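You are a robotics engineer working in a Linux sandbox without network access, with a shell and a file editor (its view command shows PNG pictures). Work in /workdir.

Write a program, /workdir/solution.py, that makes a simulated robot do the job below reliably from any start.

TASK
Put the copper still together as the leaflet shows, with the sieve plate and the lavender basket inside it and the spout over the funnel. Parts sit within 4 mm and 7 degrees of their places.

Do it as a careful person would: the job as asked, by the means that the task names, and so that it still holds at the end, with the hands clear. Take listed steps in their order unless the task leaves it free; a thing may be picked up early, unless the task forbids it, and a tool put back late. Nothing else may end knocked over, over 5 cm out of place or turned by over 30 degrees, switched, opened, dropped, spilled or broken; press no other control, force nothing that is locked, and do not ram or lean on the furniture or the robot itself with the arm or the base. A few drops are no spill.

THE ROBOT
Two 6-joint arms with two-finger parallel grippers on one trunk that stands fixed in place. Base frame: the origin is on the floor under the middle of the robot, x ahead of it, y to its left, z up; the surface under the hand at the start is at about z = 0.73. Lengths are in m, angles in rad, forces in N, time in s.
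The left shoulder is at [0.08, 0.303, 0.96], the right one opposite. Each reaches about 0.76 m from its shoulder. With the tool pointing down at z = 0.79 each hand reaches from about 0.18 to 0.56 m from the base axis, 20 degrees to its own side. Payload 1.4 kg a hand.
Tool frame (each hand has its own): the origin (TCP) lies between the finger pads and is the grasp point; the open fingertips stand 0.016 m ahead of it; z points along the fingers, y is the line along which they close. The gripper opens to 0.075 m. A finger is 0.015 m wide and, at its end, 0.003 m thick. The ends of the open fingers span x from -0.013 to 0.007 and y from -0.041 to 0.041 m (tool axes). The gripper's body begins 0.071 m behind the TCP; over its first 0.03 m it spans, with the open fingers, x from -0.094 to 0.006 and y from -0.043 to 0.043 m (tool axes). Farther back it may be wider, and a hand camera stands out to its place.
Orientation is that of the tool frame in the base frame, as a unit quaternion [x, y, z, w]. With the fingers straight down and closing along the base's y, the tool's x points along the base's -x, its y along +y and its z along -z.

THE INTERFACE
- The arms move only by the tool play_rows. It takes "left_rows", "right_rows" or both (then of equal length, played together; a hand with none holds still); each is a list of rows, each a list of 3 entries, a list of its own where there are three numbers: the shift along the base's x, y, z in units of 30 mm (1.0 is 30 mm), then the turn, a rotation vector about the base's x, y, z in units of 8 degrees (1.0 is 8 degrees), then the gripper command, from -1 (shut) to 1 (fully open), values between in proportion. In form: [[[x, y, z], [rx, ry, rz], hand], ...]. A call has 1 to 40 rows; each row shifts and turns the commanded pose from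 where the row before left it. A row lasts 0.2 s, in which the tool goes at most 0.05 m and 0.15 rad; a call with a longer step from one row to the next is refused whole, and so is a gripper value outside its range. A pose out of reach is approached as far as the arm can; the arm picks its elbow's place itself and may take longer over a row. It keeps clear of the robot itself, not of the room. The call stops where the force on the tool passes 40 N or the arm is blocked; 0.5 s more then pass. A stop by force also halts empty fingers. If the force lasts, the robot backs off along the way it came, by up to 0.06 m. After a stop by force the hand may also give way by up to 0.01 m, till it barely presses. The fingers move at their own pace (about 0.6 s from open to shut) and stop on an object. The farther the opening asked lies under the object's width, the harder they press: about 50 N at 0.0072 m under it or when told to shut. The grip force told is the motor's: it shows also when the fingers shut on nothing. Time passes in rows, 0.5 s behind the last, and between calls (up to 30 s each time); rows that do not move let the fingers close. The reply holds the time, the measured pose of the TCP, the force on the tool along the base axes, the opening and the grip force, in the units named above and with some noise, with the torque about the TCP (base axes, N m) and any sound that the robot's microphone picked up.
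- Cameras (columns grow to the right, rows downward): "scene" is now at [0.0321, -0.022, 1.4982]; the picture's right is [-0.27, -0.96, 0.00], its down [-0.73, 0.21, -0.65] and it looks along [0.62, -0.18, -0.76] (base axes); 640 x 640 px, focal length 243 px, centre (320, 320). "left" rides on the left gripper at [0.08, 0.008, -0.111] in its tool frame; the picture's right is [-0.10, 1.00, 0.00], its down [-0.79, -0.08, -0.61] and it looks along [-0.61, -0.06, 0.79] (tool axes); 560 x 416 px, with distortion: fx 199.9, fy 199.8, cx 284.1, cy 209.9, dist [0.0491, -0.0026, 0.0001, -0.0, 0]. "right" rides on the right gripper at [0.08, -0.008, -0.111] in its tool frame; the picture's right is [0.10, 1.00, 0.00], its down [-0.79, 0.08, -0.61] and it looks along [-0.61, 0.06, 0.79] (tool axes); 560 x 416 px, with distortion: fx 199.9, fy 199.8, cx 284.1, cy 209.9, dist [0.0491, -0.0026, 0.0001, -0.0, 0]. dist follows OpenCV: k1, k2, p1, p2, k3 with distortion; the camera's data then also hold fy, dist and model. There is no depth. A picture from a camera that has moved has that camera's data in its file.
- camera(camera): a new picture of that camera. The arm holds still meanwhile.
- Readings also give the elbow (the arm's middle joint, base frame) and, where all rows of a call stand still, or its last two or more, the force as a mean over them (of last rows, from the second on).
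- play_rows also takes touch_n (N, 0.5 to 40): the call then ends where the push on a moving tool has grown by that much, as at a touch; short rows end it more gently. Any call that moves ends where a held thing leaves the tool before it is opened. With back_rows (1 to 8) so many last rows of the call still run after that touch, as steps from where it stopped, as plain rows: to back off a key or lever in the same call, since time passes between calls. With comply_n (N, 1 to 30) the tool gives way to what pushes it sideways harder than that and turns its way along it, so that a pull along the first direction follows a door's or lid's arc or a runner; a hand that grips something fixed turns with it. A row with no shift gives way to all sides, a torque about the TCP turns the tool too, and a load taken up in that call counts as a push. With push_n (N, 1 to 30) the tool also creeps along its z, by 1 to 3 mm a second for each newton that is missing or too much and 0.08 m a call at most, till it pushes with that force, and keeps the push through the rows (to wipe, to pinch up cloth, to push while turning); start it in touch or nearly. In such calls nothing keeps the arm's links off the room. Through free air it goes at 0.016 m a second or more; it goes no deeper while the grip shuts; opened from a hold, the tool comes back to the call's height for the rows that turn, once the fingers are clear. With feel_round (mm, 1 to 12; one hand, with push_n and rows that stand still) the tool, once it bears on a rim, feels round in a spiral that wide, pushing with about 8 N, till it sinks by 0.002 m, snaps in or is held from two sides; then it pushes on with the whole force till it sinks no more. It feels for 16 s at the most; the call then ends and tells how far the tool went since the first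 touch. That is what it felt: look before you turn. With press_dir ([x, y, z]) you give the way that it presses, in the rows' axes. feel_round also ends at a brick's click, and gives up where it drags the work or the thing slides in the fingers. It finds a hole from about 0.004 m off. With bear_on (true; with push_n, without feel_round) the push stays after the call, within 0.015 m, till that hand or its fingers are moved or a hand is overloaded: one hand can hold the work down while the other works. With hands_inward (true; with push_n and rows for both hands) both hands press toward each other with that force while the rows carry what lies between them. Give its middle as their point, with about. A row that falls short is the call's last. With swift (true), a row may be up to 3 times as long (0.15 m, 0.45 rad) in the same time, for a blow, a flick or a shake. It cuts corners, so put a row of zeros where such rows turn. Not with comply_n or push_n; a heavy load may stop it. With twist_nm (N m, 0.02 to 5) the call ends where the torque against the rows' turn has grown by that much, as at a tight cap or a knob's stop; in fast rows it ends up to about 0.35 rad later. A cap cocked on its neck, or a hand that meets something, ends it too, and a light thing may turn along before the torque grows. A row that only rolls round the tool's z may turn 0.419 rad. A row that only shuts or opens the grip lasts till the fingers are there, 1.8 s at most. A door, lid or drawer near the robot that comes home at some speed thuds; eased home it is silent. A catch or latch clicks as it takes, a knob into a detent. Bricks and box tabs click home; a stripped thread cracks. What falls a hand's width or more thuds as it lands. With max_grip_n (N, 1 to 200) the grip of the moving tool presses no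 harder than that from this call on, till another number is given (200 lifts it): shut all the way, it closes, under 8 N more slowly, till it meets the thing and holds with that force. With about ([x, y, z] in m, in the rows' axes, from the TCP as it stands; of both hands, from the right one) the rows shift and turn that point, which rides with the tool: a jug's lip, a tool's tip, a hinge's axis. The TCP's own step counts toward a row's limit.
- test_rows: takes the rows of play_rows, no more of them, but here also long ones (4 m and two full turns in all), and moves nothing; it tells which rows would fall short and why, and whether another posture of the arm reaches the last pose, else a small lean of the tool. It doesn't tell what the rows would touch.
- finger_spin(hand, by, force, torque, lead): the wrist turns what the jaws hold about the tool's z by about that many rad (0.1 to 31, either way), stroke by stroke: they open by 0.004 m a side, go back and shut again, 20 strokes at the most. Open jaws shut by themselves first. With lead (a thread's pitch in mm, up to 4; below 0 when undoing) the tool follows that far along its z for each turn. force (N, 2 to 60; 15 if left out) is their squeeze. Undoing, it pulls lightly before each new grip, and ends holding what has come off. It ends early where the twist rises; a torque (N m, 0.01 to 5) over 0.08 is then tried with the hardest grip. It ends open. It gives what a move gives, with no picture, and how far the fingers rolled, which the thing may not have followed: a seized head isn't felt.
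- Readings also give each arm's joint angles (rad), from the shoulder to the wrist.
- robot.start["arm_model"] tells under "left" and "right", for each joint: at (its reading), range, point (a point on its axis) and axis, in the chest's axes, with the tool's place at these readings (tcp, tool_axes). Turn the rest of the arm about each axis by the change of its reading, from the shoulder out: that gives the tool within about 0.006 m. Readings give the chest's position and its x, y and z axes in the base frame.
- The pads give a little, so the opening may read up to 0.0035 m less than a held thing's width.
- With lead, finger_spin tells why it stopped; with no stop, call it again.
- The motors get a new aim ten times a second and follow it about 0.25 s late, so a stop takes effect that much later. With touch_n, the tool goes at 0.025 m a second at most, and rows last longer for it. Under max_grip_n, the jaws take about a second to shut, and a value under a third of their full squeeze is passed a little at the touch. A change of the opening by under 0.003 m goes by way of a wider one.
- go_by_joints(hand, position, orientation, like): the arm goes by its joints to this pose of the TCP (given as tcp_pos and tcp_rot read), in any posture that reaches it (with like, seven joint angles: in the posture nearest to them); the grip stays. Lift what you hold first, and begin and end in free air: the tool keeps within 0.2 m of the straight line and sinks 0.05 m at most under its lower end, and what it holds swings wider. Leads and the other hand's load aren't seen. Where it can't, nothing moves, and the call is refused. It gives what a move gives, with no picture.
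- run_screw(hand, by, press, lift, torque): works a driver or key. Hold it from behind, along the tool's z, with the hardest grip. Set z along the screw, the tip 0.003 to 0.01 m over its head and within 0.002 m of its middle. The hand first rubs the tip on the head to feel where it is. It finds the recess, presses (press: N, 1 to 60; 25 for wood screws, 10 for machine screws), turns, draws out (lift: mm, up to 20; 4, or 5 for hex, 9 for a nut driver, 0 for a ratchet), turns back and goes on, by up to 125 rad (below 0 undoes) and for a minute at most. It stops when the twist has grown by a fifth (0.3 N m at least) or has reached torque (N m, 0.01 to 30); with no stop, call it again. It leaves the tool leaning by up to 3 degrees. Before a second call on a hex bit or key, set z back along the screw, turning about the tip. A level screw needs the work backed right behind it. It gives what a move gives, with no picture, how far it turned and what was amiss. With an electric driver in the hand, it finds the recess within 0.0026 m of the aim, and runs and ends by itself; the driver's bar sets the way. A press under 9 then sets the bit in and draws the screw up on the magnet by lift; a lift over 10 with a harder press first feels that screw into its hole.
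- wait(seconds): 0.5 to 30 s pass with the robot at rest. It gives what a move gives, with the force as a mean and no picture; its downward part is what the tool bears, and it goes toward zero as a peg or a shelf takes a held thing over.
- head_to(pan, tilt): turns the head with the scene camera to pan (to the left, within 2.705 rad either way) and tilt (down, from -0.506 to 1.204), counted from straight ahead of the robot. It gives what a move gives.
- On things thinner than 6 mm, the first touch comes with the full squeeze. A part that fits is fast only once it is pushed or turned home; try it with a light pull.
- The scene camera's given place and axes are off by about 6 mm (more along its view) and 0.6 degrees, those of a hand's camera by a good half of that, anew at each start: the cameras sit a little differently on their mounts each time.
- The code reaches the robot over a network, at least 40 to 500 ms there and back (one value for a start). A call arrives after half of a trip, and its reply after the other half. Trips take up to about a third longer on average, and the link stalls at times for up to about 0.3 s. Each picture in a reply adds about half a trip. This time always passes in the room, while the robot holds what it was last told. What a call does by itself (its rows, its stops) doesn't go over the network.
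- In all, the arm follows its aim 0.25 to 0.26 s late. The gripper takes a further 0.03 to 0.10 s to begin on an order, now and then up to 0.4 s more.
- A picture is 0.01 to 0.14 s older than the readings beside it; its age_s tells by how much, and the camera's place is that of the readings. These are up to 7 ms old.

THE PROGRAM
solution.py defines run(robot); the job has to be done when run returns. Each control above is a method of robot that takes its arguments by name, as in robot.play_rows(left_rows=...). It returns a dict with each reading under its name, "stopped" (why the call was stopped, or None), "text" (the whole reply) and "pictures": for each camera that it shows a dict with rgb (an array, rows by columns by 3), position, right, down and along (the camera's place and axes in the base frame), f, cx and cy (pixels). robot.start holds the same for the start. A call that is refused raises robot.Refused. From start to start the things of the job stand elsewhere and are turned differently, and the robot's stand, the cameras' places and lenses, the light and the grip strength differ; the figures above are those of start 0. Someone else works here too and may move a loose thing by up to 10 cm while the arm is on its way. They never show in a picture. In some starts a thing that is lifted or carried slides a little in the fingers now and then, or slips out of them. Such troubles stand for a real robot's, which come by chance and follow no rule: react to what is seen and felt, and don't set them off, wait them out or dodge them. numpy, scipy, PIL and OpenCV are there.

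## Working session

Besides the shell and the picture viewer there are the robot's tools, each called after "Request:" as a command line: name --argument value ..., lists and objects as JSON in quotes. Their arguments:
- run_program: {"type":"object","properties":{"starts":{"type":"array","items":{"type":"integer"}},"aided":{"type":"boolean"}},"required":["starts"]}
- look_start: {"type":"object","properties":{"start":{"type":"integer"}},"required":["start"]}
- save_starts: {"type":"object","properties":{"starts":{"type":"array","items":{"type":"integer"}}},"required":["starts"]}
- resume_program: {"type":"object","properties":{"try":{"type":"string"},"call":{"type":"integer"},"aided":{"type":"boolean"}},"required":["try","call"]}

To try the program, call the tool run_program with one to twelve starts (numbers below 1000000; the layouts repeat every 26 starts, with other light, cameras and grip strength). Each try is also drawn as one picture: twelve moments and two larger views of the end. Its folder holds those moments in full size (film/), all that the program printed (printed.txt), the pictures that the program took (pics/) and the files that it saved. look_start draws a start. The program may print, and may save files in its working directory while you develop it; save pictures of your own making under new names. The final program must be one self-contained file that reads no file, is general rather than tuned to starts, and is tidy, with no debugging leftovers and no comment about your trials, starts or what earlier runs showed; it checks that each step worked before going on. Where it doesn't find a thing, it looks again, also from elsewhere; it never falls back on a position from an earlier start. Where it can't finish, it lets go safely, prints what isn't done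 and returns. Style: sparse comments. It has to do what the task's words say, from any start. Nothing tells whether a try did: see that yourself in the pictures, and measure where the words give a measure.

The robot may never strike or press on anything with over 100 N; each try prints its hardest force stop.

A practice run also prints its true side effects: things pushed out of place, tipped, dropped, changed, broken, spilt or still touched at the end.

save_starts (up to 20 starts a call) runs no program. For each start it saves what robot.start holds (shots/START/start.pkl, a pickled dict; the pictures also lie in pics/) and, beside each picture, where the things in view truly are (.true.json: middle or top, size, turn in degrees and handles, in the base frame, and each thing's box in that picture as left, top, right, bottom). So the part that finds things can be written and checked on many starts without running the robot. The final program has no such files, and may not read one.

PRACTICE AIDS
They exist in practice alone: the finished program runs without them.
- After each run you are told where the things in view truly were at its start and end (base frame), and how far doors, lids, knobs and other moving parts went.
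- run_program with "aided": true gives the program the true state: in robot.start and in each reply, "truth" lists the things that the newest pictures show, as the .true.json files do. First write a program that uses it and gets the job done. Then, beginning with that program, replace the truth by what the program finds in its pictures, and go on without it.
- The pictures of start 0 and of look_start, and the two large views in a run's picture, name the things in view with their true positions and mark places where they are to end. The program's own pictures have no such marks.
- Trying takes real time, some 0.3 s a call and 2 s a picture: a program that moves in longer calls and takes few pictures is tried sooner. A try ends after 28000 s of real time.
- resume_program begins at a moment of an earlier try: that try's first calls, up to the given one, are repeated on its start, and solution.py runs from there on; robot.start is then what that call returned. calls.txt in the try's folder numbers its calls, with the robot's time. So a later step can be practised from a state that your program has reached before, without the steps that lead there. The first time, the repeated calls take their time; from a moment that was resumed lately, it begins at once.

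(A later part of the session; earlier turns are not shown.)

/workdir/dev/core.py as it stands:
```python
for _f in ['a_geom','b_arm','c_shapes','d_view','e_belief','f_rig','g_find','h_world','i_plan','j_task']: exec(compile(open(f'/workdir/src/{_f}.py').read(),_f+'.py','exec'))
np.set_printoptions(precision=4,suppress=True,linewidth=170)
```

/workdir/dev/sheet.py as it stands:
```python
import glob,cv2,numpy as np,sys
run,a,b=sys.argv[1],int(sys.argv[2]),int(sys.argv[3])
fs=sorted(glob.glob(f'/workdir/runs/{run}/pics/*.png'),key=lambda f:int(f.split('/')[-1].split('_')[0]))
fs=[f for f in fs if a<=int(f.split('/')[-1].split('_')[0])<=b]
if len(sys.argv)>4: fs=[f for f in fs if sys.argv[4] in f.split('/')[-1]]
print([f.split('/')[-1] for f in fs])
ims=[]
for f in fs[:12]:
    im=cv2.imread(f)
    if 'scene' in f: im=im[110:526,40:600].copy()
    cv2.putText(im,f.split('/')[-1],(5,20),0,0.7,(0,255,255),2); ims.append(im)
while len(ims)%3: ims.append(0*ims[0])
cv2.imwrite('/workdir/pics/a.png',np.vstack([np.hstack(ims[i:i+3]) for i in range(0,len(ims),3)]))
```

```bash
cd /workdir/src; cat j_task.py | tail -n +331
```

```text
        self.slide(name, 2, 3, 1)
        return True

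    def too_faint(self, name, support, edges):
        """Whether a close look fails to confirm a part. The bar sinks each time that this has held up the work."""
        bar = 0.36 - faintness(name, self.belief.world(name)) - 0.03 * self.tries[name, 'faint']
        return edges > 35 and support < bar

    def look_at_load(self, name, *spread):
        hand = self.belief.holder[name]
        self.slide(name, *spread)
        view = self.look(hand)
        support, edges = view.seen.get(name, (0, 0))
        if edges > 30 and support < max(self.clearness - 0.1, 0.5) and self.refit_load(name, view, support):
            support, edges = self.look(hand).seen.get(name, (0, 0))
        self.clearness = support
        regripped = abs(self.rig.width(hand) - self.gripped) > 3 * MM
        self.unsure = self.too_faint(name, support, edges) or regripped and support < 0.55

    def pick(self, name, grasp, plan):
        belief, rig, hand = self.belief, self.rig, plan.hand
        self.travel(hand, self.joints_over(hand, belief.pose[name] @ grasp))
        self.test_way(hand, belief.pose[name] @ grasp)
        far = self.height(hand, belief.pose[name] @ grasp, 0 * Z) > 0.07
        for height in [0.04] * int(far) + [6 * MM, 0]:
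            self.clearness, edges = self.look(hand).seen.get(name, (0, 0))
            if edges > 30 and self.clearness < 0.44:
                belief.loosen(name, resting(3, 3, 1))
                self.clearness, edges = self.look(hand).seen.get(name, (0, 0))
            self.note('hover' if height else 'at grasp', name, self.last_view, difference(belief.tool(hand), belief.pose[name] @ grasp))  #dev
            if self.too_faint(name, self.clearness, edges):
                self.tries[name, 'faint'] += 1
                self.doubted.add(name)
                raise Setback(f'the {name} is not where it was')
            if height:
                self.glide(hand, shifted(belief.pose[name] @ grasp, (height + 0.01) * Z))
            self.approach(hand, belief.pose[name] @ grasp, 0 * Z, -0.8 * MM, height + 2 * MM)
        self.doubted.discard(name)
        rig.set_opening(hand, 0, still=6, max_grip_n=SQUEEZE.get(name, 28))
        self.origin, self.gripped, self.unsure = belief.pose[name], rig.width(hand), False
        self.note('shut %.1f of %.1f' % (rig.width(hand) * 1e3, plan.width * 1e3), name, None, difference(belief.tool(hand), belief.pose[name] @ grasp))  #dev
        if abs(self.gripped - plan.width + MM) > 3.5 * MM:
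            rig.set_opening(hand, min(plan.width + plan.spare, OPEN), still=4)
            self.doubted.add(name)
            raise Setback(f'the {name} was not properly in the fingers')
        belief.hand_over(name, hand)
        self.world.seated.discard(name)
        self.slide(name, 0.3, 1, 0.4)
        for point in plan.axis:
            belief.centre_in_grip(name, point)
        if PARTS[name].ways == 4:
            belief.centre_in_grip(name, plan.axis[0] + 0.03 * np.rint(cross(Z, grasp[:3, 1])))
        self.rise(hand)
        self.look_at_load(name, 1.2, 1.2)
        self.note('lifted', name, self.last_view)  #dev

    def best_release(self, name, targets):
        """The one of these poses, or of their likes by symmetry, at which the held part is best let go of."""
        belief, hand = self.belief, self.belief.holder[name]
        arm, terrain = self.world.arm(hand), self.world.terrain()
        poses = (np.array(targets)[:, None] @ frame(R=spins(PARTS[name].ways or 48))).reshape(-1, 4, 4)
        tools = poses @ inv(belief.pose[name])
        rise = terrain.lift(apply(poses[0], SHAPES[name].cloud), 3) + 0.02
        q, margin = arm.joints(shifted(tools[None], np.array([1.5 * MM * Z, rise * Z])[:, None]))
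        q, margin = q[0], margin.min(0)
        cost = strain(q, margin.clip(0)) + 2 * tools[:, 2, 2] + 6 * tools[:, 2, 1] ** 2 + arm.dread(tools)
        good = np.flatnonzero((margin > 0.02) & (tools[:, 2, 2] < 0.2))
        good = good[np.argsort(cost[good])[:400]]
        opening = min(self.span(hand) + LET_GO * self.spare, OPEN)
        cost = cost[good] + tightness(arm.room(terrain, q[good], opening) + 1.5 * MM)
        return poses[good[cost.argmin()]] if np.isfinite(cost).any() else None

    def put(self, name, target, final):
        """Lowers the held part into its seat, its holder or on to a free spot, and lets go once it is down."""
        world, belief, hand = self.world, self.belief, self.belief.holder[name]
        in_holder = name == 'swan' and tilt_of(target) < 0.2 and not self.unsure
        parent = PARTS[name].parent if final else 'cooler board' if in_holder else None
        planned, mouth = target @ inv(belief.pose[name]), world.terrain().lift(apply(target, SHAPES[name].cloud), 2)
        foot = 0.028 * Z * (name == 'swan') if parent else SHAPES[name].centre
        on_parent = inv(belief.pose[parent]) @ target if parent else None
        creep = CREEP * unit((target[:3, 3] - root(hand)) * (1, 1, 0))

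        def place():
            pose = world.goal(name) if final else belief.pose[parent] @ on_parent if parent else target
            return spun(name, pose, planned @ belief.pose[name])

        def aim(way=0 * Z):
            """The tool's pose with the part down, or tipped and set back to be drawn in; and the part's foot."""
            point = apply(belief.pose[name], foot)
            twist = np.r_[-3 * MM * way - creep, TIPS.get(name, 4) * DEG * cross(Z, way)]
            return nudged(place() @ inv(belief.pose[name]) @ frame(point), twist) @ frame(-point), point

        def check(*spread):
            self.look_at_load(name, *spread)
            self.note({1.2: 'over', 0.2: 'near'}[spread[0]], name, self.last_view, difference(belief.tool(hand) @ frame(aim()[1]), aim()[0] @ frame(aim()[1])))  #dev
            if final and self.doubted & set(bearers(name)):
                raise Setback(f'the seat of the {name} has moved')
            if parent and self.unsure:
                raise Setback(f'the {name} has shifted in the fingers')

        self.travel(hand, self.joints_over(hand, aim()[0]))
        check(1.2, 0.8)
        if norm(difference(aim()[0], planned) * (1, 1, 1, 0.06, 0.06, 0.06)) > 0.012:
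            raise Setback(f'the {name} has slid in the fingers')
        self.test_way(hand, aim()[0])
        mouth += DANGLE * self.unsure
        square = PARTS[name].ways == 4
        sight = unit((aim()[0][:3, :3] @ (aim()[1] - MOUNT[hand][:3, 3])) * (1, 1, 0))
        ways = turns(2, np.array([45, 225, 135, 315, 45] if square else [0, 180, 45, 225, 135]) * DEG) @ sight
        for way in [*ways, 0 * Z] if parent and square else [0 * Z, *ways]:
            self.glide(hand, shifted(aim(way)[0], (mouth + 0.02) * Z))
            self.approach(hand, *aim(way), mouth + 0.014, mouth + 0.03)
            for height in (0.011, 4 * MM) if parent else (5 * MM,):
                check(0.2, 0.3, 0.1)
                self.approach(hand, *aim(way), -1, mouth + height)
            self.note('aligned', name, None, difference(belief.tool(hand) @ frame(aim()[1]), aim(way)[0] @ frame(aim()[1])))  #dev
            self.trace = []  #dev
            gap, push = self.press(hand, *aim(way), mouth)
            if way.any():
                gap, push = self.press(hand, *aim(), mouth, self.draw_in(hand, *aim(), way, push))
            self.note('pressed gap %.1f of %.1f %s' % (gap * 1e3, mouth * 1e3, ' '.join(self.trace)), name)  #dev
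            if not parent or self.is_down(name, bearers(name) if final else [parent], place, gap, mouth, way.any()):
                eased = shifted(self.rig.pose(hand), np.clip(push - 0.3, 0, 4) * MM * Z)
                self.guard(hand, self.rig.play(hand, [eased]))
                self.let_go(name, place(), parent)
                return True
        self.rise(hand)
        return False

    def is_down(self, name, supports, place, gap, mouth, dragged):
        """Learns from the height at which the held part came to bear, and tells whether it is down in its place."""
        belief, deep = self.belief, -4.5 * MM < gap < 3.3 * MM
        for bearer in supports:
            belief.loosen(bearer, resting(0.6, 1, 0.2, 0.6) if bearer in PARTS else resting(0.5, 0.3))
        self.slide(name, 0.8, 1.5 if dragged else 0.8, 0.3 if gap < 3 * MM else 1)
        if gap > 3 * MM and abs(gap - mouth) < 4.5 * MM:
            belief.expect(name, shifted(belief.world(name), (mouth - gap) * Z), resting(99, 99, 1, 99), supports[0])
        if deep:
            belief.expect(name, place(), resting(1.5, 99, 1, 99), supports[0])
        if gap < 5 * MM:
            self.look_at_load(name, 0, 0, 0)
            self.note('down', name, self.last_view, difference(belief.world(name), place()))  #dev
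        off = difference(belief.world(name), place())
        return deep and abs(off[2]) < 3.3 * MM and norm(off[:2]) < 5 * MM and norm(off[3:]) < 10 * DEG

    def release_width(self, hand):
        """Shares the room between the inside and the outside of the fingers, which would wedge in a neck."""
        terrain, tool, width = self.world.terrain(), self.belief.tool(hand), self.rig.width(hand)

        def room(opening):
            fingers = np.vstack([shape.cloud + Y * side * opening / 2 for side, shape in FINGERS.items()])
            return min(terrain.room(apply(tool, fingers)).min() + 1.5 * MM, (opening - width - MM) / 2)

        return max(np.minimum(width + np.array([6.5, 8, 10, 13, 17, 22]) * MM, OPEN), key=room)

    def let_go(self, name, place, parent):
        belief, hand = self.belief, self.belief.holder[name]
        opening = self.release_width(hand)
        belief.hand_over(name, None)
        if not parent:
            belief.put(name, toppled(name, belief.pose[name]), resting(3, 3, 3, 1))
        belief.loosen(name, loose(2, 5))
        if parent:
            belief.expect(name, place, SEAT_PLAY.get(name, resting(1.5, 99, 0.7, 2.5)), parent)
        self.rig.set_opening(hand, opening, still=5)
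        self.rise(hand)
        view = self.rig.photo(hand)
        if name in WOBBLY:
            self.world.find_lean(name, view)
        self.world.observe(view)
        self.note('left', name, view)  #dev
        self.inspect(name, [view], 3 if name in WOBBLY else 2, hand)

    def put_aside(self, name, planned=()):
        world, origin = self.world, self.origin
        terrain, present = world.terrain(), self.belief.world(name)[:3, :3]
        from_holder = name in SLOTS and tilt_of(origin) < 0.2
        back = [origin] * int(origin[2, 3] < TABLE + 0.04 and not from_holder and not world.collides(name, origin))
        as_it_is = [standing(name, R @ present, spot) for spot in world.free_spots(name, terrain) for R in spins(12)]
        stopovers = ([way[0] for way in batch] for batch in world.stopovers(name, origin, terrain))
        for targets in [as_it_is] if self.unsure else itertools.chain([planned, back], stopovers, [as_it_is]):
            target = self.best_release(name, targets) if targets else None
            if target is not None and self.put(name, target, False):
                return
        raise Setback(f'nowhere to put the {name}')

    def take(self, name, plan):
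        """Takes a part as planned, if it is still where the plan has it."""
        belief, before = self.belief, self.belief.pose[name]
        grasp, upright, was_in_place = inv(before) @ plan.grasp, tilt_of(before) < 3 * DEG, self.world.in_place(name)
        self.note('plan %s c%.1f%s lean %.0f %.0f %s' % (plan.hand, plan.cost, 'T' * (plan.spare < ROOMY), 180 - tilt_of(plan.grasp) / DEG, 180 - tilt_of(plan.target @ grasp) / DEG, plan.final or 'relay t%.0f' % (tilt_of(plan.target) / DEG)), name)  #dev
        self.spare, self.rig.opening[plan.hand] = plan.spare, min(plan.width + plan.spare, OPEN)
        belief.loosen(name, resting(1.5, 3) if upright else loose(2, 4))
        self.inspect(name, needed=1 if upright else 2, hand=plan.hand, near=self.joints_over(plan.hand, plan.grasp))
        if name in belief.pose and (was_in_place or not self.world.in_place(name)):
            belief.pose[name] = spun(name, belief.pose[name], before)
            if norm(difference(belief.pose[name] @ grasp, plan.grasp) * (1, 1, 1, 0.05, 0.05, 0.05)) < 0.008:
                self.pick(name, grasp, plan)

    def carry(self, name, shunned=None):
        """Brings a part to its seat or a step nearer to it, or else away from a point that it is to shun."""
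        world, belief, wanted, planned = self.world, self.belief, shunned is None, []
        self.tries[name] += 1
        if name not in belief.holder:
            plan = world.plan(name, wanted, shunned, 2 * max(self.tries[name] - 3, 0))
            crowder = world.crowder(name) if plan is None and wanted and self.tries[name] > 1 else None
            if plan:
                self.take(name, plan)
                planned = [] if plan.final else [plan.target]
            elif crowder:
                self.carry(crowder, belief.pose[name][:3, 3])
            else:
                self.doubted.add(name)
                raise Setback(f'no way to take the {name}')
        if name in belief.holder:
            target = self.best_release(name, [world.goal(name)]) if wanted and not planned and not self.unsure else None
            if target is None or not self.put(name, target, True):
                self.tries[name, 'faint'] += self.unsure
                self.put_aside(name, planned)

    def back_off(self):
        for hand in HANDS.keys() - self.parked:
            arm = self.world.arm(hand)
            if not self.held(hand) and self.rig.opening[hand] == 0:
                self.rig.set_opening(hand, 0.03)
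            if arm.room(self.world.terrain(), self.belief.joints(hand), self.span(hand), self.load(hand)) < 0.01:
                with contextlib.suppress(Setback):
                    self.rise(hand)

    # The whole job

    def left_to_do(self):
        return [name for name in PARTS if not self.world.in_place(name)]

    def look_over(self):
        views = []
        for name in ('boiler', 'bucket', 'swan'):
            views.append(self.view_of(apply(self.belief.pose[name], SHAPES[name].centre), views[-1:]))
            self.note('final', name, views[-1])  #dev
        self.doubted.update(WOBBLY)
        self.checked = True

    def advance(self):
        """Does the next thing that is due."""
        world, belief = self.world, self.belief
        self.doubted &= {name for name in belief.pose if name not in belief.holder and not world.covered(name)}
        lost = [name for name in ('base', *PARTS) if name not in belief.pose]
        if self.doubted and 'base' not in lost:
            name = min(self.doubted, key=['base', *PARTS].index)
            self.tries[name, 'doubts'] += 1
            if name == 'base':
                world.loosen_base(3, 1)
            else:
                belief.loosen(name, loose(1.5, 3))
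            self.inspect(name)
        elif lost:
            self.tries.update(lost)
            self.search(lost)
        elif not self.left_to_do():
            self.look_over()
        else:
            due, self.checked = self.left_to_do()[0], False
            blocker = world.blocker(due)
            name = next(iter(belief.holder), blocker or due)
            self.carry(name, None if name == due and not blocker else belief.world(due)[:3, 3])

    def attempt(self, step, *arguments):
        try:
            step(*arguments)
        except Setback as setback:
            print('Setback:', setback)
            self.note('SETBACK %s' % setback, 'base')  #dev
            self.tries['setbacks'] += 0.3
            self.back_off()

    def clear_hands(self):
        """Puts down what is still held, if all else fails straight below the hand, and parks the arms."""
        for hand in HANDS:
            for _ in range(3):
                if self.held(hand):
                    self.attempt(self.put_aside, self.held(hand))
            if self.held(hand):
                self.rig.play(hand, shifted(self.rig.pose(hand), np.outer(np.arange(1, 36), -0.01 * Z)), touch_n=5)
                self.belief.hand_over(self.held(hand), None)
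                self.rig.set_opening(hand, min(self.rig.width(hand) + ROOMY, OPEN), still=5)
                self.back_off()
        for hand in [*HANDS] * 2:
            self.attempt(self.park, hand)

    def build(self):
        self.attempt(self.survey)
        while 'table' in self.belief.pose and max(self.tries.values(), default=0) < PATIENCE:
            if self.checked and not self.doubted and not self.left_to_do():
                break
            self.attempt(self.advance)
        self.clear_hands()
        print('Not done, these are not in place: ' + ', '.join(self.left_to_do()) if self.left_to_do()
              else 'The still is assembled.')


def run(robot):
    Builder(robot).build()
```

```bash
cat /tmp/rp99.out | tail -5; grep -n "bucket" /tmp/rp99/notes.txt | head -60; tail -3 /tmp/rp99/notes.txt; cd /workdir/src; sed -n 1,116p c_shapes.py
```

```text
# ---------------------------------------------------------------- the kit (mm)

class Part:
    """A shape, where it belongs on its parent, how many ways round it fits (0: any) and where to pinch it."""

    def __init__(self, parent, seat, ways, grips, *pieces):
        self.parent, self.seat, self.ways, self.grips = parent, np.array(seat) * MM, ways, grips
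        self.shape = Shape(*pieces)


SWAN_PATH = [(-52.2, 0, 72.4), (-35.9, 0, 81.8), (-18.5, 0, 84.9), (3.3, 0, 81.6), (22.7, 0, 71.8), (41.1, 0, 55),
             (53.5, 0, 38.5), (59.3, 0, 25.7), (60, 0, 15)]
# A grip is a stretch of an axis and the width round it. The parts are listed in the leaflet's order.
PARTS = {
    'flask': Part('base', (97, 0, 10), 0, [(2, 27.5, 34), (38, 48, 17)],
                  Lathe([(0, 0, BLUE), (15.8, 0), (17, 1.3), (17, 27.7), (8.5, 38), (8.5, 48), (0, 48)])),
    'pillar': Part('base', (35, 0, 4), 4, [(35, 78, 18)], box((-9, 9), (-9, 9), (0, 78), PINE)),
    'burner': Part('base', (-85, 0, 16), 0, [(1, 17.5, 30)],
                   Lathe([(0, 0, BRASS), (14, 0), (15, 1), (15, 17.5), (12, 20.7), (7, 22), (7, 26), (2.8, 26, WHITE),
                          (2.8, 31), (0, 31)])),
    'funnel': Part('flask', (0, 0, 36), 0, [(21.6, 30, 34)],
                   Lathe([(2.5, 0, WHITE), (4.3, 0), (4.3, 9.4), (17, 21.6), (17, 30), (15.2, 30), (15.2, 23),
                          (2.5, 10.9), (2.5, 0.01)])),
    'stove': Part('base', (-85, 0, 16), 0, [(26, 48, 58)],
                  Lathe([(26.5, 0, BLACK), (29, 0), (29, 48), (26.5, 48), (26.5, 0.01)])),
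    'bucket': Part('pillar', (0, 0, 68), 1, [(32, 69, 56.6)],
                   Lathe([(0, 10, COPPER), (28.3, 10), (28.3, 68.7), (27.5, 70), (26.2, 70), (25.8, 68), (25.8, 12.5),
                          (0, 12.5)], vague=[6]),
                   box((-19, 19), (-19, 19), (0, 10), BRASS),
                   Tube([(28, 0, 20), (59.5, 0, 19), (62, 0, 16.5), (62, 0, 9)], 3, BRASS)),
    'boiler': Part('stove', (0, 0, 42), 0, [(56, 70, 42)],
                   Lathe([(0, 0, COPPER), (23.5, 0), (23.5, 5.5), (28.7, 5.7), (31.7, 9.5), (33.6, 14.3),
                          (36.7, 26.7, BRASS), (37.4, 28), (36.7, 29.3, COPPER), (34.9, 41.3), (27.5, 51), (21, 56),
                          (21, 70), (18.6, 70), (18.6, 56), (0, 56)], vague=[13, 14])),
    'coil': Part('bucket', (0, 0, 12.5), 0, [(65, 78, 18), (20, 42, 48)],
                 Lathe([(0, 0, COPPER), (23.6, 0), (24.9, 1.2), (24.9, 3), (24, 4), (24, 42), (18, 42), (18, 3),
                        (4.3, 3), (4.3, 65), (9, 65), (9, 78), (6.6, 78), (5.2, 75), (5.2, 68), (0, 68)],
                       vague=[4, 5, 6, 7, 8])),
    'sieve': Part('boiler', (0, 0, 53.5), 0, [(16.4, 26, 12)],
                  Lathe([(0, 0, STEEL), (17, 0), (17, 2), (2.4, 2, BRASS), (2.4, 16.4), (6, 16.4), (6, 25.5), (5, 26.5),
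                         (0, 26.5)])),
    'column': Part('boiler', (0, 0, 62), 0, [(22, 52, 42)],
                   Lathe([(13, 0, COPPER), (16.8, 0), (16.8, 8), (21, 8), (21, 43.5, BRASS), (21.6, 45), (21.6, 47.3),
                          (21, 48.7, COPPER), (21, 52), (18.6, 52), (18.6, 25), (13, 25), (13, 0.01)], vague=[10, 11])),
    'basket': Part('column', (0, 0, 24), 0, [(28, 37.5, 12), (1, 16, 34.4)],
                   Lathe([(0, 0, ANY), (16, 0), (17.2, 1.1), (17.2, 16), (15.8, 15.8, PURPLE), (2.4, 15.2, ANY),
                          (2.4, 28, BRASS), (6, 28), (6, 37), (5, 38), (0, 38)], vague=[5])),
    'helmet': Part('column', (0, 0, 44), 0, [(46, 56, 18)],
                   Lathe([(0, 0, COPPER), (16.8, 0), (16.8, 8), (21, 8), (25.1, 12), (27.8, 19.7), (26.6, 28.1),
                          (20.3, 36.1), (11.8, 41.6), (9, 45.7), (9, 56), (6.6, 56), (5.2, 53), (5.2, 46), (0, 46)])),
    'swan': Part('helmet', (60, 0, -9), 1, [((-60, 0, 76), (-60, 0, 91), 18), ((-20, 0, 85), (0, 0, 82.3), 8.8)],
                 Lathe([(0, 56, BRASS), (2.6, 56), (4, 59), (4, 65), (9, 65), (9, 91), (4.2, 91), (4.2, 77.5),
                        (0, 77.5)], at=(-60, 0, 0), vague=[7]),
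                 Lathe([(0, 0, BRASS), (2.6, 0), (4, 3), (4, 9), (8, 9), (8, 17), (0, 17)], at=(60, 0, 0)),
                 Tube(SWAN_PATH, 4.2, COPPER)),
    'thermometer': Part('swan', (-60, 0, 77.5), 0, [(21, 31, 26)],
                        Lathe([(0, 0, STEEL), (2.9, 0), (2.9, 21), (13, 21), (13, 31), (12.2, 31, WHITE), (0, 31)])),
}
MAKESHIFT_GRIPS = {
    'pillar': [(0, 35, 18)], 'funnel': [(0, 9.4, 8.6)], 'stove': [(0, 26, 58)], 'bucket': [(10, 32, 56.6)],
    'boiler': [(0, 4, 54)], 'coil': [(0, 20, 48.5)], 'sieve': [(-1, 3, 34)], 'column': [(0, 8, 33.6), (8, 22, 42)],
    'helmet': [(0, 8, 33.6), (18, 26, 55)], 'thermometer': [(2, 19, 5.8)],
    'swan': [((60, 0, 9), (60, 0, 17), 16), ((-60, 0, 65), (-60, 0, 76), 18)]
            + [(SWAN_PATH[k], SWAN_PATH[k + 1], 8.8) for k in (1, 3, 4, 5)],
}
SHAPES = {name: part.shape for name, part in PARTS.items()} | {
    'base': Shape(box((-145, 145), (-60, 60), (0, 16), WALNUT),
                  Lathe([(16.3, 16, BRASS), (25.3, 16), (25.3, 20), (23.7, 22), (16.3, 22), (16.3, 16.01)],
                        at=(-85, 0, 0)),
                  Mark(circle(97, 0, 18), 16, WALNUT, WALNUT), Mark(rectangle(35, 0, 9.6, 9.6), 16, WALNUT, WALNUT),
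                  Mark(rectangle(0, -47, 45, 6.5), 16, WHITE, WALNUT)),
    'boiler board': Shape(box((-100, 100), (-145, 145), (0, 12), PINE)),
    'cooler board': Shape(box((-100, 100), (-145, 145), (0, 16), PINE),
                          Lathe([(0, 16, PINE), (9, 16), (9, 72), (0, 72)], at=(-60, 112, 0))),
    'leaflet': Shape(Hull([(x, y, z) for x in (-210, 210) for y, z in ((-96, 0), (-92, 0), (44, 264), (40, 265))], ANY),
                     step=4 * MM),
    'table': Shape(Hull([(x, y, z) for x, y in rectangle(0, 0, 350, 530) for z in (0, -0.1)], GREY), step=0.05),
}
SWAN_SIDES = [aligning(unit(np.array([-0.075, side, -0.1])), Z) for side in (1, -1)]
TUB = Shape(PARTS['bucket'].shape.pieces[0])


# ---------------------------------------------------------------- the gripper (mm, tool axes)

def finger(side):
    sections = [(15, -2.6, 6.6, -0.3, 2.6), (-12, -26, 6.9, -0.2, 6.9), (-30.2, -42.3, 7.8, 1.2, 13.3),
                (-48, -65.7, 8, 2.7, 20.5), (-55, -88.5, 8.1, 2.6, 22.6), (-67, -89, 8.5, 3.5, 22)]
    hulls = [Hull([(x, side * y, s[0]) for s in pair for x in s[1:3] for y in s[3:]], BLACK, crease=-2)
             for pair in zip(sections, sections[1:])]
    for hull in hulls:
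        z = hull.corners[hull.ends, 2]
        real = (z[:, 0] != z[:, 1]) | (z[:, 0] > 0)
        hull.ends, hull.faces = hull.ends[real], hull.faces[real]
    return Shape(*hulls)


FINGERS = {side: finger(side) for side in (1, -1)}
PALM = Shape(box((-94, 8), (-60, 60), (-84, -67), BLACK), box((-94, 8), (-46, 46), (-101, -84), BLACK),
             box((-60, -20), (-40, 40), (-70, -60), BLACK),
             Lathe([(0, -200, BLACK), (32, -200), (32, -101), (0, -101)], at=(-44, 0, 0)), step=6 * MM)
CAMERAS = {hand: Shape(Hull(apply(mount, box((-14, 14), (-14, 14), (-27, -1), BLACK).corners) / MM, BLACK),
                       Tube([(-15, 0, -118), apply(mount, -0.015 * Z) / MM], 8, BLACK), step=6 * MM)
           for hand, mount in MOUNT.items()}
LIMB_RADIUS = 0.047
PLATFORM = Shape(box((-170, 168), (-445, 445), (810, 842), BLACK), step=0.05)


def limbs(hand, q):
    """Centres of the spheres that cover an arm from its upper arm to its wrist."""
    points, axes, _ = chain(hand, q)
    shoulder, elbow, pitch, wrist = (points[..., k, :] for k in (1, 2, 3, 4))
    return np.stack([shoulder + t * (elbow - shoulder) for t in (0.6, 0.8)]
                    + [elbow + t * (pitch - elbow) for t in np.linspace(0, 1, 6)]
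                    + [wrist, wrist + 0.04 * axes[..., 4, :]], -2)
```

```bash
sleep 45; cat /tmp/rp99.out | tail -5; cut -c1-170 /tmp/rp99/notes.txt | grep -n "bucket"  | head -60; tail -3 /tmp/rp99/notes.txt; ls /tmp/rp99 | head; cat /workdir/dev/spy.py
```

```text
log.pkl
notes.txt
rec.pkl
start.pkl
from core import *
import pickle,time,traceback,resource
from shapes0 import NAMES,truth_pose
from show import draw
class Spy:
    def __init__(s,r): s.r=r;s.Refused=r.Refused;s.start=r.start;s.truth={};pickle.dump(r.start,open('start.pkl','wb'));s.fresh={};s.log=open('log.pkl','wb');s.absorb(r.start);s.n=0
    def absorb(s,r):
        if r.get('truth'):
            s.fresh={NAMES.get(t['name'],t['name']):t for t in r['truth']};s.truth.update(s.fresh)
    def __getattr__(s,n):
        def f(**k):
            r=getattr(s.r,n)(**k);s.n+=1
            if n=='camera': s.absorb(r);s.last=r
            pickle.dump((n,k,{a:b for a,b in r.items() if a not in('pictures','truth')}),s.log);s.log.flush()
            return r
        return f
class Dev(Builder):
    def __init__(s,robot):
        s.spy=Spy(robot);s.out=open('notes.txt','w');s.rec=open('rec.pkl','wb');s.t0=time.time();super().__init__(s.spy)
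    def look(s,c): s.last_view=super().look(c);return s.last_view
    def say(s,*a): print(*a,file=s.out,flush=True)
    def note(s,tag,name,view=None,err=None):
        B=s.belief;h=B.holder.get(name) or (view.name if view is not None and view.name in HANDS else None)
        o='%3d %-8s %-9s'%(s.spy.n,name,tag)
        if err is not None: o+=' e%s'%' '.join('%.1f'%x for x in err[:3]*1e3)+' r%.1f'%(norm(err[3:])/DEG)
        if h: o+=' F%s w%.0f'%(' '.join('%.0f'%x for x in s.rig.reading[h+'_contact_force']),s.rig.width(h)*1e3)
        if view is not None:
            par=PARTS[name].parent if name in PARTS else 'base';F=s.spy.fresh
            o+=' | '+' '.join('%s %.2f/%d'%(n[:4],*view.seen[n]) for n in (name,par) if n in view.seen)
            low=['%s %.2f/%d'%(n,*v) for n,v in view.seen.items() if v[0]<.33 and v[1]>30 and n in PARTS and n!=name]
            if name in F and name in B.pose:
                mid=lambda n:np.array([{'bucket':.0185,'swan':-.0005}.get(n,0),0,F[n]['size'][2]/2])
                ref=par if par in F and par in B.pose and norm(np.array(F[name]['centre'])-F[par]['centre'])<.15 else None
                if ref:
                    tru=np.array(F[name]['centre'])-F[par]['centre'];bel=apply(B.world(name),mid(name))-apply(B.world(par),mid(par))
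                    o+=' | true %s t%d b-t %s t%.1f'%(' '.join('%.0f'%x for x in tru*1e3),F[name]['tilt'],' '.join('%.1f'%x for x in (bel-tru)*1e3),tilt_of(B.world(name))/DEG)
                else: o+=' | abs t%d b-t %s t%.1f'%(F[name]['tilt'],' '.join('%.1f'%x for x in (apply(B.world(name),mid(name))-F[name]['centre'])*1e3),tilt_of(B.world(name))/DEG)
            if low: o+=' LOW '+', '.join(low)
            cv2.imwrite('v%03d_%s_%s.jpg'%(s.spy.n,name,tag.split()[0]),draw(view,2)[::-1,::-1] if view.name in HANDS else draw(view,2))
            pickle.dump(dict(n=s.spy.n,tag=tag,name=name,pic={k:v for k,v in s.spy.last['pictures'][view.name].items() if k!='rgb'},cam=view.name,pose=view.pose,width=view.width,q=view.q,white=view.white,things={n:B.world(n) for n in B.pose},holder=dict(B.holder),tools={h:B.tool(h) for h in HANDS},truth=dict(s.spy.fresh),seen=view.seen),s.rec);s.rec.flush()
        if s.world.relocks: o+=' RELOCK '+' '.join(s.world.relocks);s.world.relocks.clear()
        s.say(o)
    def finish(s):
        if 'base' not in s.spy.truth: return
        F=s.spy.truth;G=truth_pose(F['base']);o=''
        for n in PARTS:
            if n not in F: continue
            c=apply(G,drawn(n)+np.array([{'bucket':.0185,'swan':-.0005}.get(n,0),0,F[n]['size'][2]/2]));e=(F[n]['centre']-c)*1e3
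            y=wrap(F[n]['yaw']-F['base']['yaw'],360/PARTS[n].ways) if PARTS[n].ways else 0
            o+=' %s%.1f'%(n[:2],norm(e))+('t%d'%F[n]['tilt'] if F[n]['tilt']>1 else '')+('y%d'%y if abs(y)>1 else '')+('z%.0f'%e[2] if abs(e[2])>1.6 else '')
        s.say('999 FINAL'+o)
        print('calls',s.spy.n,'real %.0f cpu %.0f mem %d'%(time.time()-s.t0,time.process_time(),resource.getrusage(0).ru_maxrss/1e3))
def go(robot,cls=Dev):
    d=cls(robot)
    try: d.build()
    except Exception: print(traceback.format_exc()[-700:])
    d.finish()
class Dropper(Dev):
    """practice only: lets go of some parts half way, to exercise the recovery"""
    def __init__(s,robot,names):
        super().__init__(robot);s.rng=np.random.default_rng(int(robot.start['pictures']['scene']['rgb'].sum()));s.todo=set(names(s.rng));follow=s.rig.follow
        def f(hand,route,*a,**k):
            n=s.held(hand)
            if n not in s.todo: return follow(hand,route,*a,**k)
            s.todo.discard(n);q=s.belief.q[hand];follow(hand,[q+(route[0]-q)*s.rng.uniform(.15,.7)])
            s.note('DROP at %s'%s.belief.world(n)[:3,3].round(2),n);s.rig.set_opening(hand,min(s.rig.width(hand)+.03,OPEN),still=4);s.rig.set_opening(hand,0,still=5)
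            return follow(hand,route,*a,**k)
        s.rig.follow=f
```

```bash
cd /workdir; sleep 20; ps aux | grep replay | head -3; cat /tmp/rp99/notes.txt | cut -c1-160 | head -40; cat /tmp/rp99.out; grep -c . runs/037_start99/calls.txt; python dev/sheet.py 037_start99 19 37 right
```

```text
agent    16744  0.0  0.0   7696  3284 ?        S    13:14   0:00 timeout 560 python replay.py 037_start99 330
agent    16858  0.0  0.0   4320  2680 ?        S    13:16   0:00 grep replay
 45 flask    plan right c5.7 lean 30 30 True [0.0 0.0]
 48 flask    inspect [0.0 0.0] F-0 0 0 w52 | flas 0.72/46
 48 flask    fault 78.48 [0.0 0.0]
 51 flask    hover [0.0 0.0] e3.2 0.5 60.9 r0.3 F-0 0 0 w52 | flas 0.69/61
 56 flask    at grasp [0.0 0.0] e-2.2 -0.1 3.9 r0.5 F-0 0 0 w52 | flas 0.74/32
 56 flask    shut 33.2 of 34.0 [0.0 0.0] e-0.9 0.0 0.7 r0.4
 61 flask    lifted [0.1 1.7] g[11.5 -0.1 26.3 -30.7] F-0 0 0 w33 | flas 0.74/81
   diverges at 64 [ 3. -3.  2. -0. -1. -7.]
 64 flask    over [-0.2 -0.6] g[11.5 -0.2 26.3 -30.9] e4.0 -3.9 32.5 r6.9 F-0 0 0 w33 | flas 0.80/83 base 0.78/346
   diverges at 67 [ 0.  2.  4.  0. -0. -7.]
 67 flask    near [0.6 -0.3] g[11.5 -0.2 26.2 -30.9] e0.5 1.8 30.8 r6.7 F-0 0 0 w33 | flas 0.81/83 base 0.78/345
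 73 flask    near [0.3 -0.2] g[11.5 -0.2 26.2 -30.9] e0.7 1.3 15.0 r6.7 F-0 0 0 w33 | flas 0.80/83 base 0.77/328
 73 flask    aligned [0.2 -0.1] g[11.5 -0.2 26.2 -30.9] e-0.3 0.9 8.2 r3.7 F-0 0 0 w33
 73 flask    pressed gap -0.2 of 6.1  [0.4 -0.5] g[11.5 -0.2 26.2 -30.9] F-0 0 0 w33
 81 flask    down [0.3 -0.5] g[11.7 -0.3 25.9 -31.0] e1.0 0.9 0.1 r6.7 F-0 0 0 w33 | flas 0.78/54 base 0.75/323
 86 flask    left [-0.6 1.5] F-0 0 0 w55 | flas 0.78/65 base 0.78/338
 88 flask    inspect [-0.4 0.8] F-0 0 0 w55 | flas 0.64/45 base 0.68/272
 88 flask    fault 0.31 [-0.2 0.4]
 88 pillar   plan right c6.4 lean 20 20 True [-0.0 -0.0]
 91 pillar   inspect [0.0 -0.0] F-0 0 0 w36 | pill 0.68/60 base 0.73/148
 91 pillar   fault 72.34 [0.0 -0.0]
 94 pillar   hover [-0.0 -0.0] e0.8 -1.5 70.4 r1.2 F-0 0 0 w36 | pill 0.69/70 base 0.73/245
 99 pillar   hover [-0.1 -0.0] e-0.8 -0.2 41.6 r0.3 F-0 0 0 w36 | pill 0.72/78 base 0.76/239
104 pillar   at grasp [-0.1 -0.0] e0.0 0.4 5.5 r0.5 F-0 0 0 w36 | pill 0.67/89 base 0.77/222
104 pillar   shut 17.2 of 18.0 [-0.1 -0.0] e-0.1 0.3 1.5 r0.4
109 pillar   lifted [-0.7 0.1] g[13.1 -0.6 47.4 -19.6] F-0 0 0 w17 | pill 0.58/79 base 0.75/246
111 pillar   over [0.7 -0.9] g[13.3 -0.4 48.1 -19.6] e3.8 -1.4 40.0 r1.1 F-0 0 0 w17 | pill 0.60/78 base 0.75/353
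115 pillar   near [-2.8 2.2] g[13.1 -0.4 48.2 -19.4] e-0.2 -2.3 31.9 r3.6 F-0 0 0 w17 | pill 0.65/79 base 0.77/336
119 pillar   near [-3.2 2.2] g[13.0 -0.5 48.2 -19.3] e-1.3 -3.0 22.5 r3.9 F-0 0 0 w17 | pill 0.66/77 base 0.76/330
119 pillar   aligned [-3.2 2.3] g[13.0 -0.5 48.2 -19.3] e0.3 -0.4 14.7 r0.2 F-0 0 0 w17
119 pillar   pressed gap -0.3 of 12.1  [-0.3 -0.4] g[13.0 -0.5 48.2 -19.3] F-0 0 0 w17
134 pillar   down [-0.5 0.2] g[13.8 -0.6 48.1 -20.0] e0.3 -0.2 -0.3 r0.5 F-0 0 0 w17 | pill 0.60/61 base 0.76/313
138 pillar   left [-0.1 -0.2] F-0 0 0 w39 | pill 0.78/71 base 0.76/346
141 pillar   inspect [-0.1 -0.2] F-0 0 0 w39 | pill 0.74/89 base 0.75/234
141 pillar   fault 0.11 [-0.1 -0.1]
141 burner   plan left c8.7 lean 0 0 True [-0.0 -0.0]
145 burner   inspect [-0.0 0.0] F-0 0 0 w48 | burn 0.61/56 base 0.76/175
145 burner   fault 47.27 [-0.0 0.0]
148 burner   hover [-0.0 0.0] e0.6 -1.1 46.4 r0.1 F-0 0 0 w48 | burn 0.59/80 base 0.74/161
153 burner   at grasp [-0.0 0.0] e-1.7 -0.7 5.3 r0.4 F-0 0 0 w48 | burn 0.62/96 base 0.75/151
931
['023_right.png', '026_right.png', '028_right.png', '030_right.png', '033_right.png', '035_right.png', '037_right.png']
```

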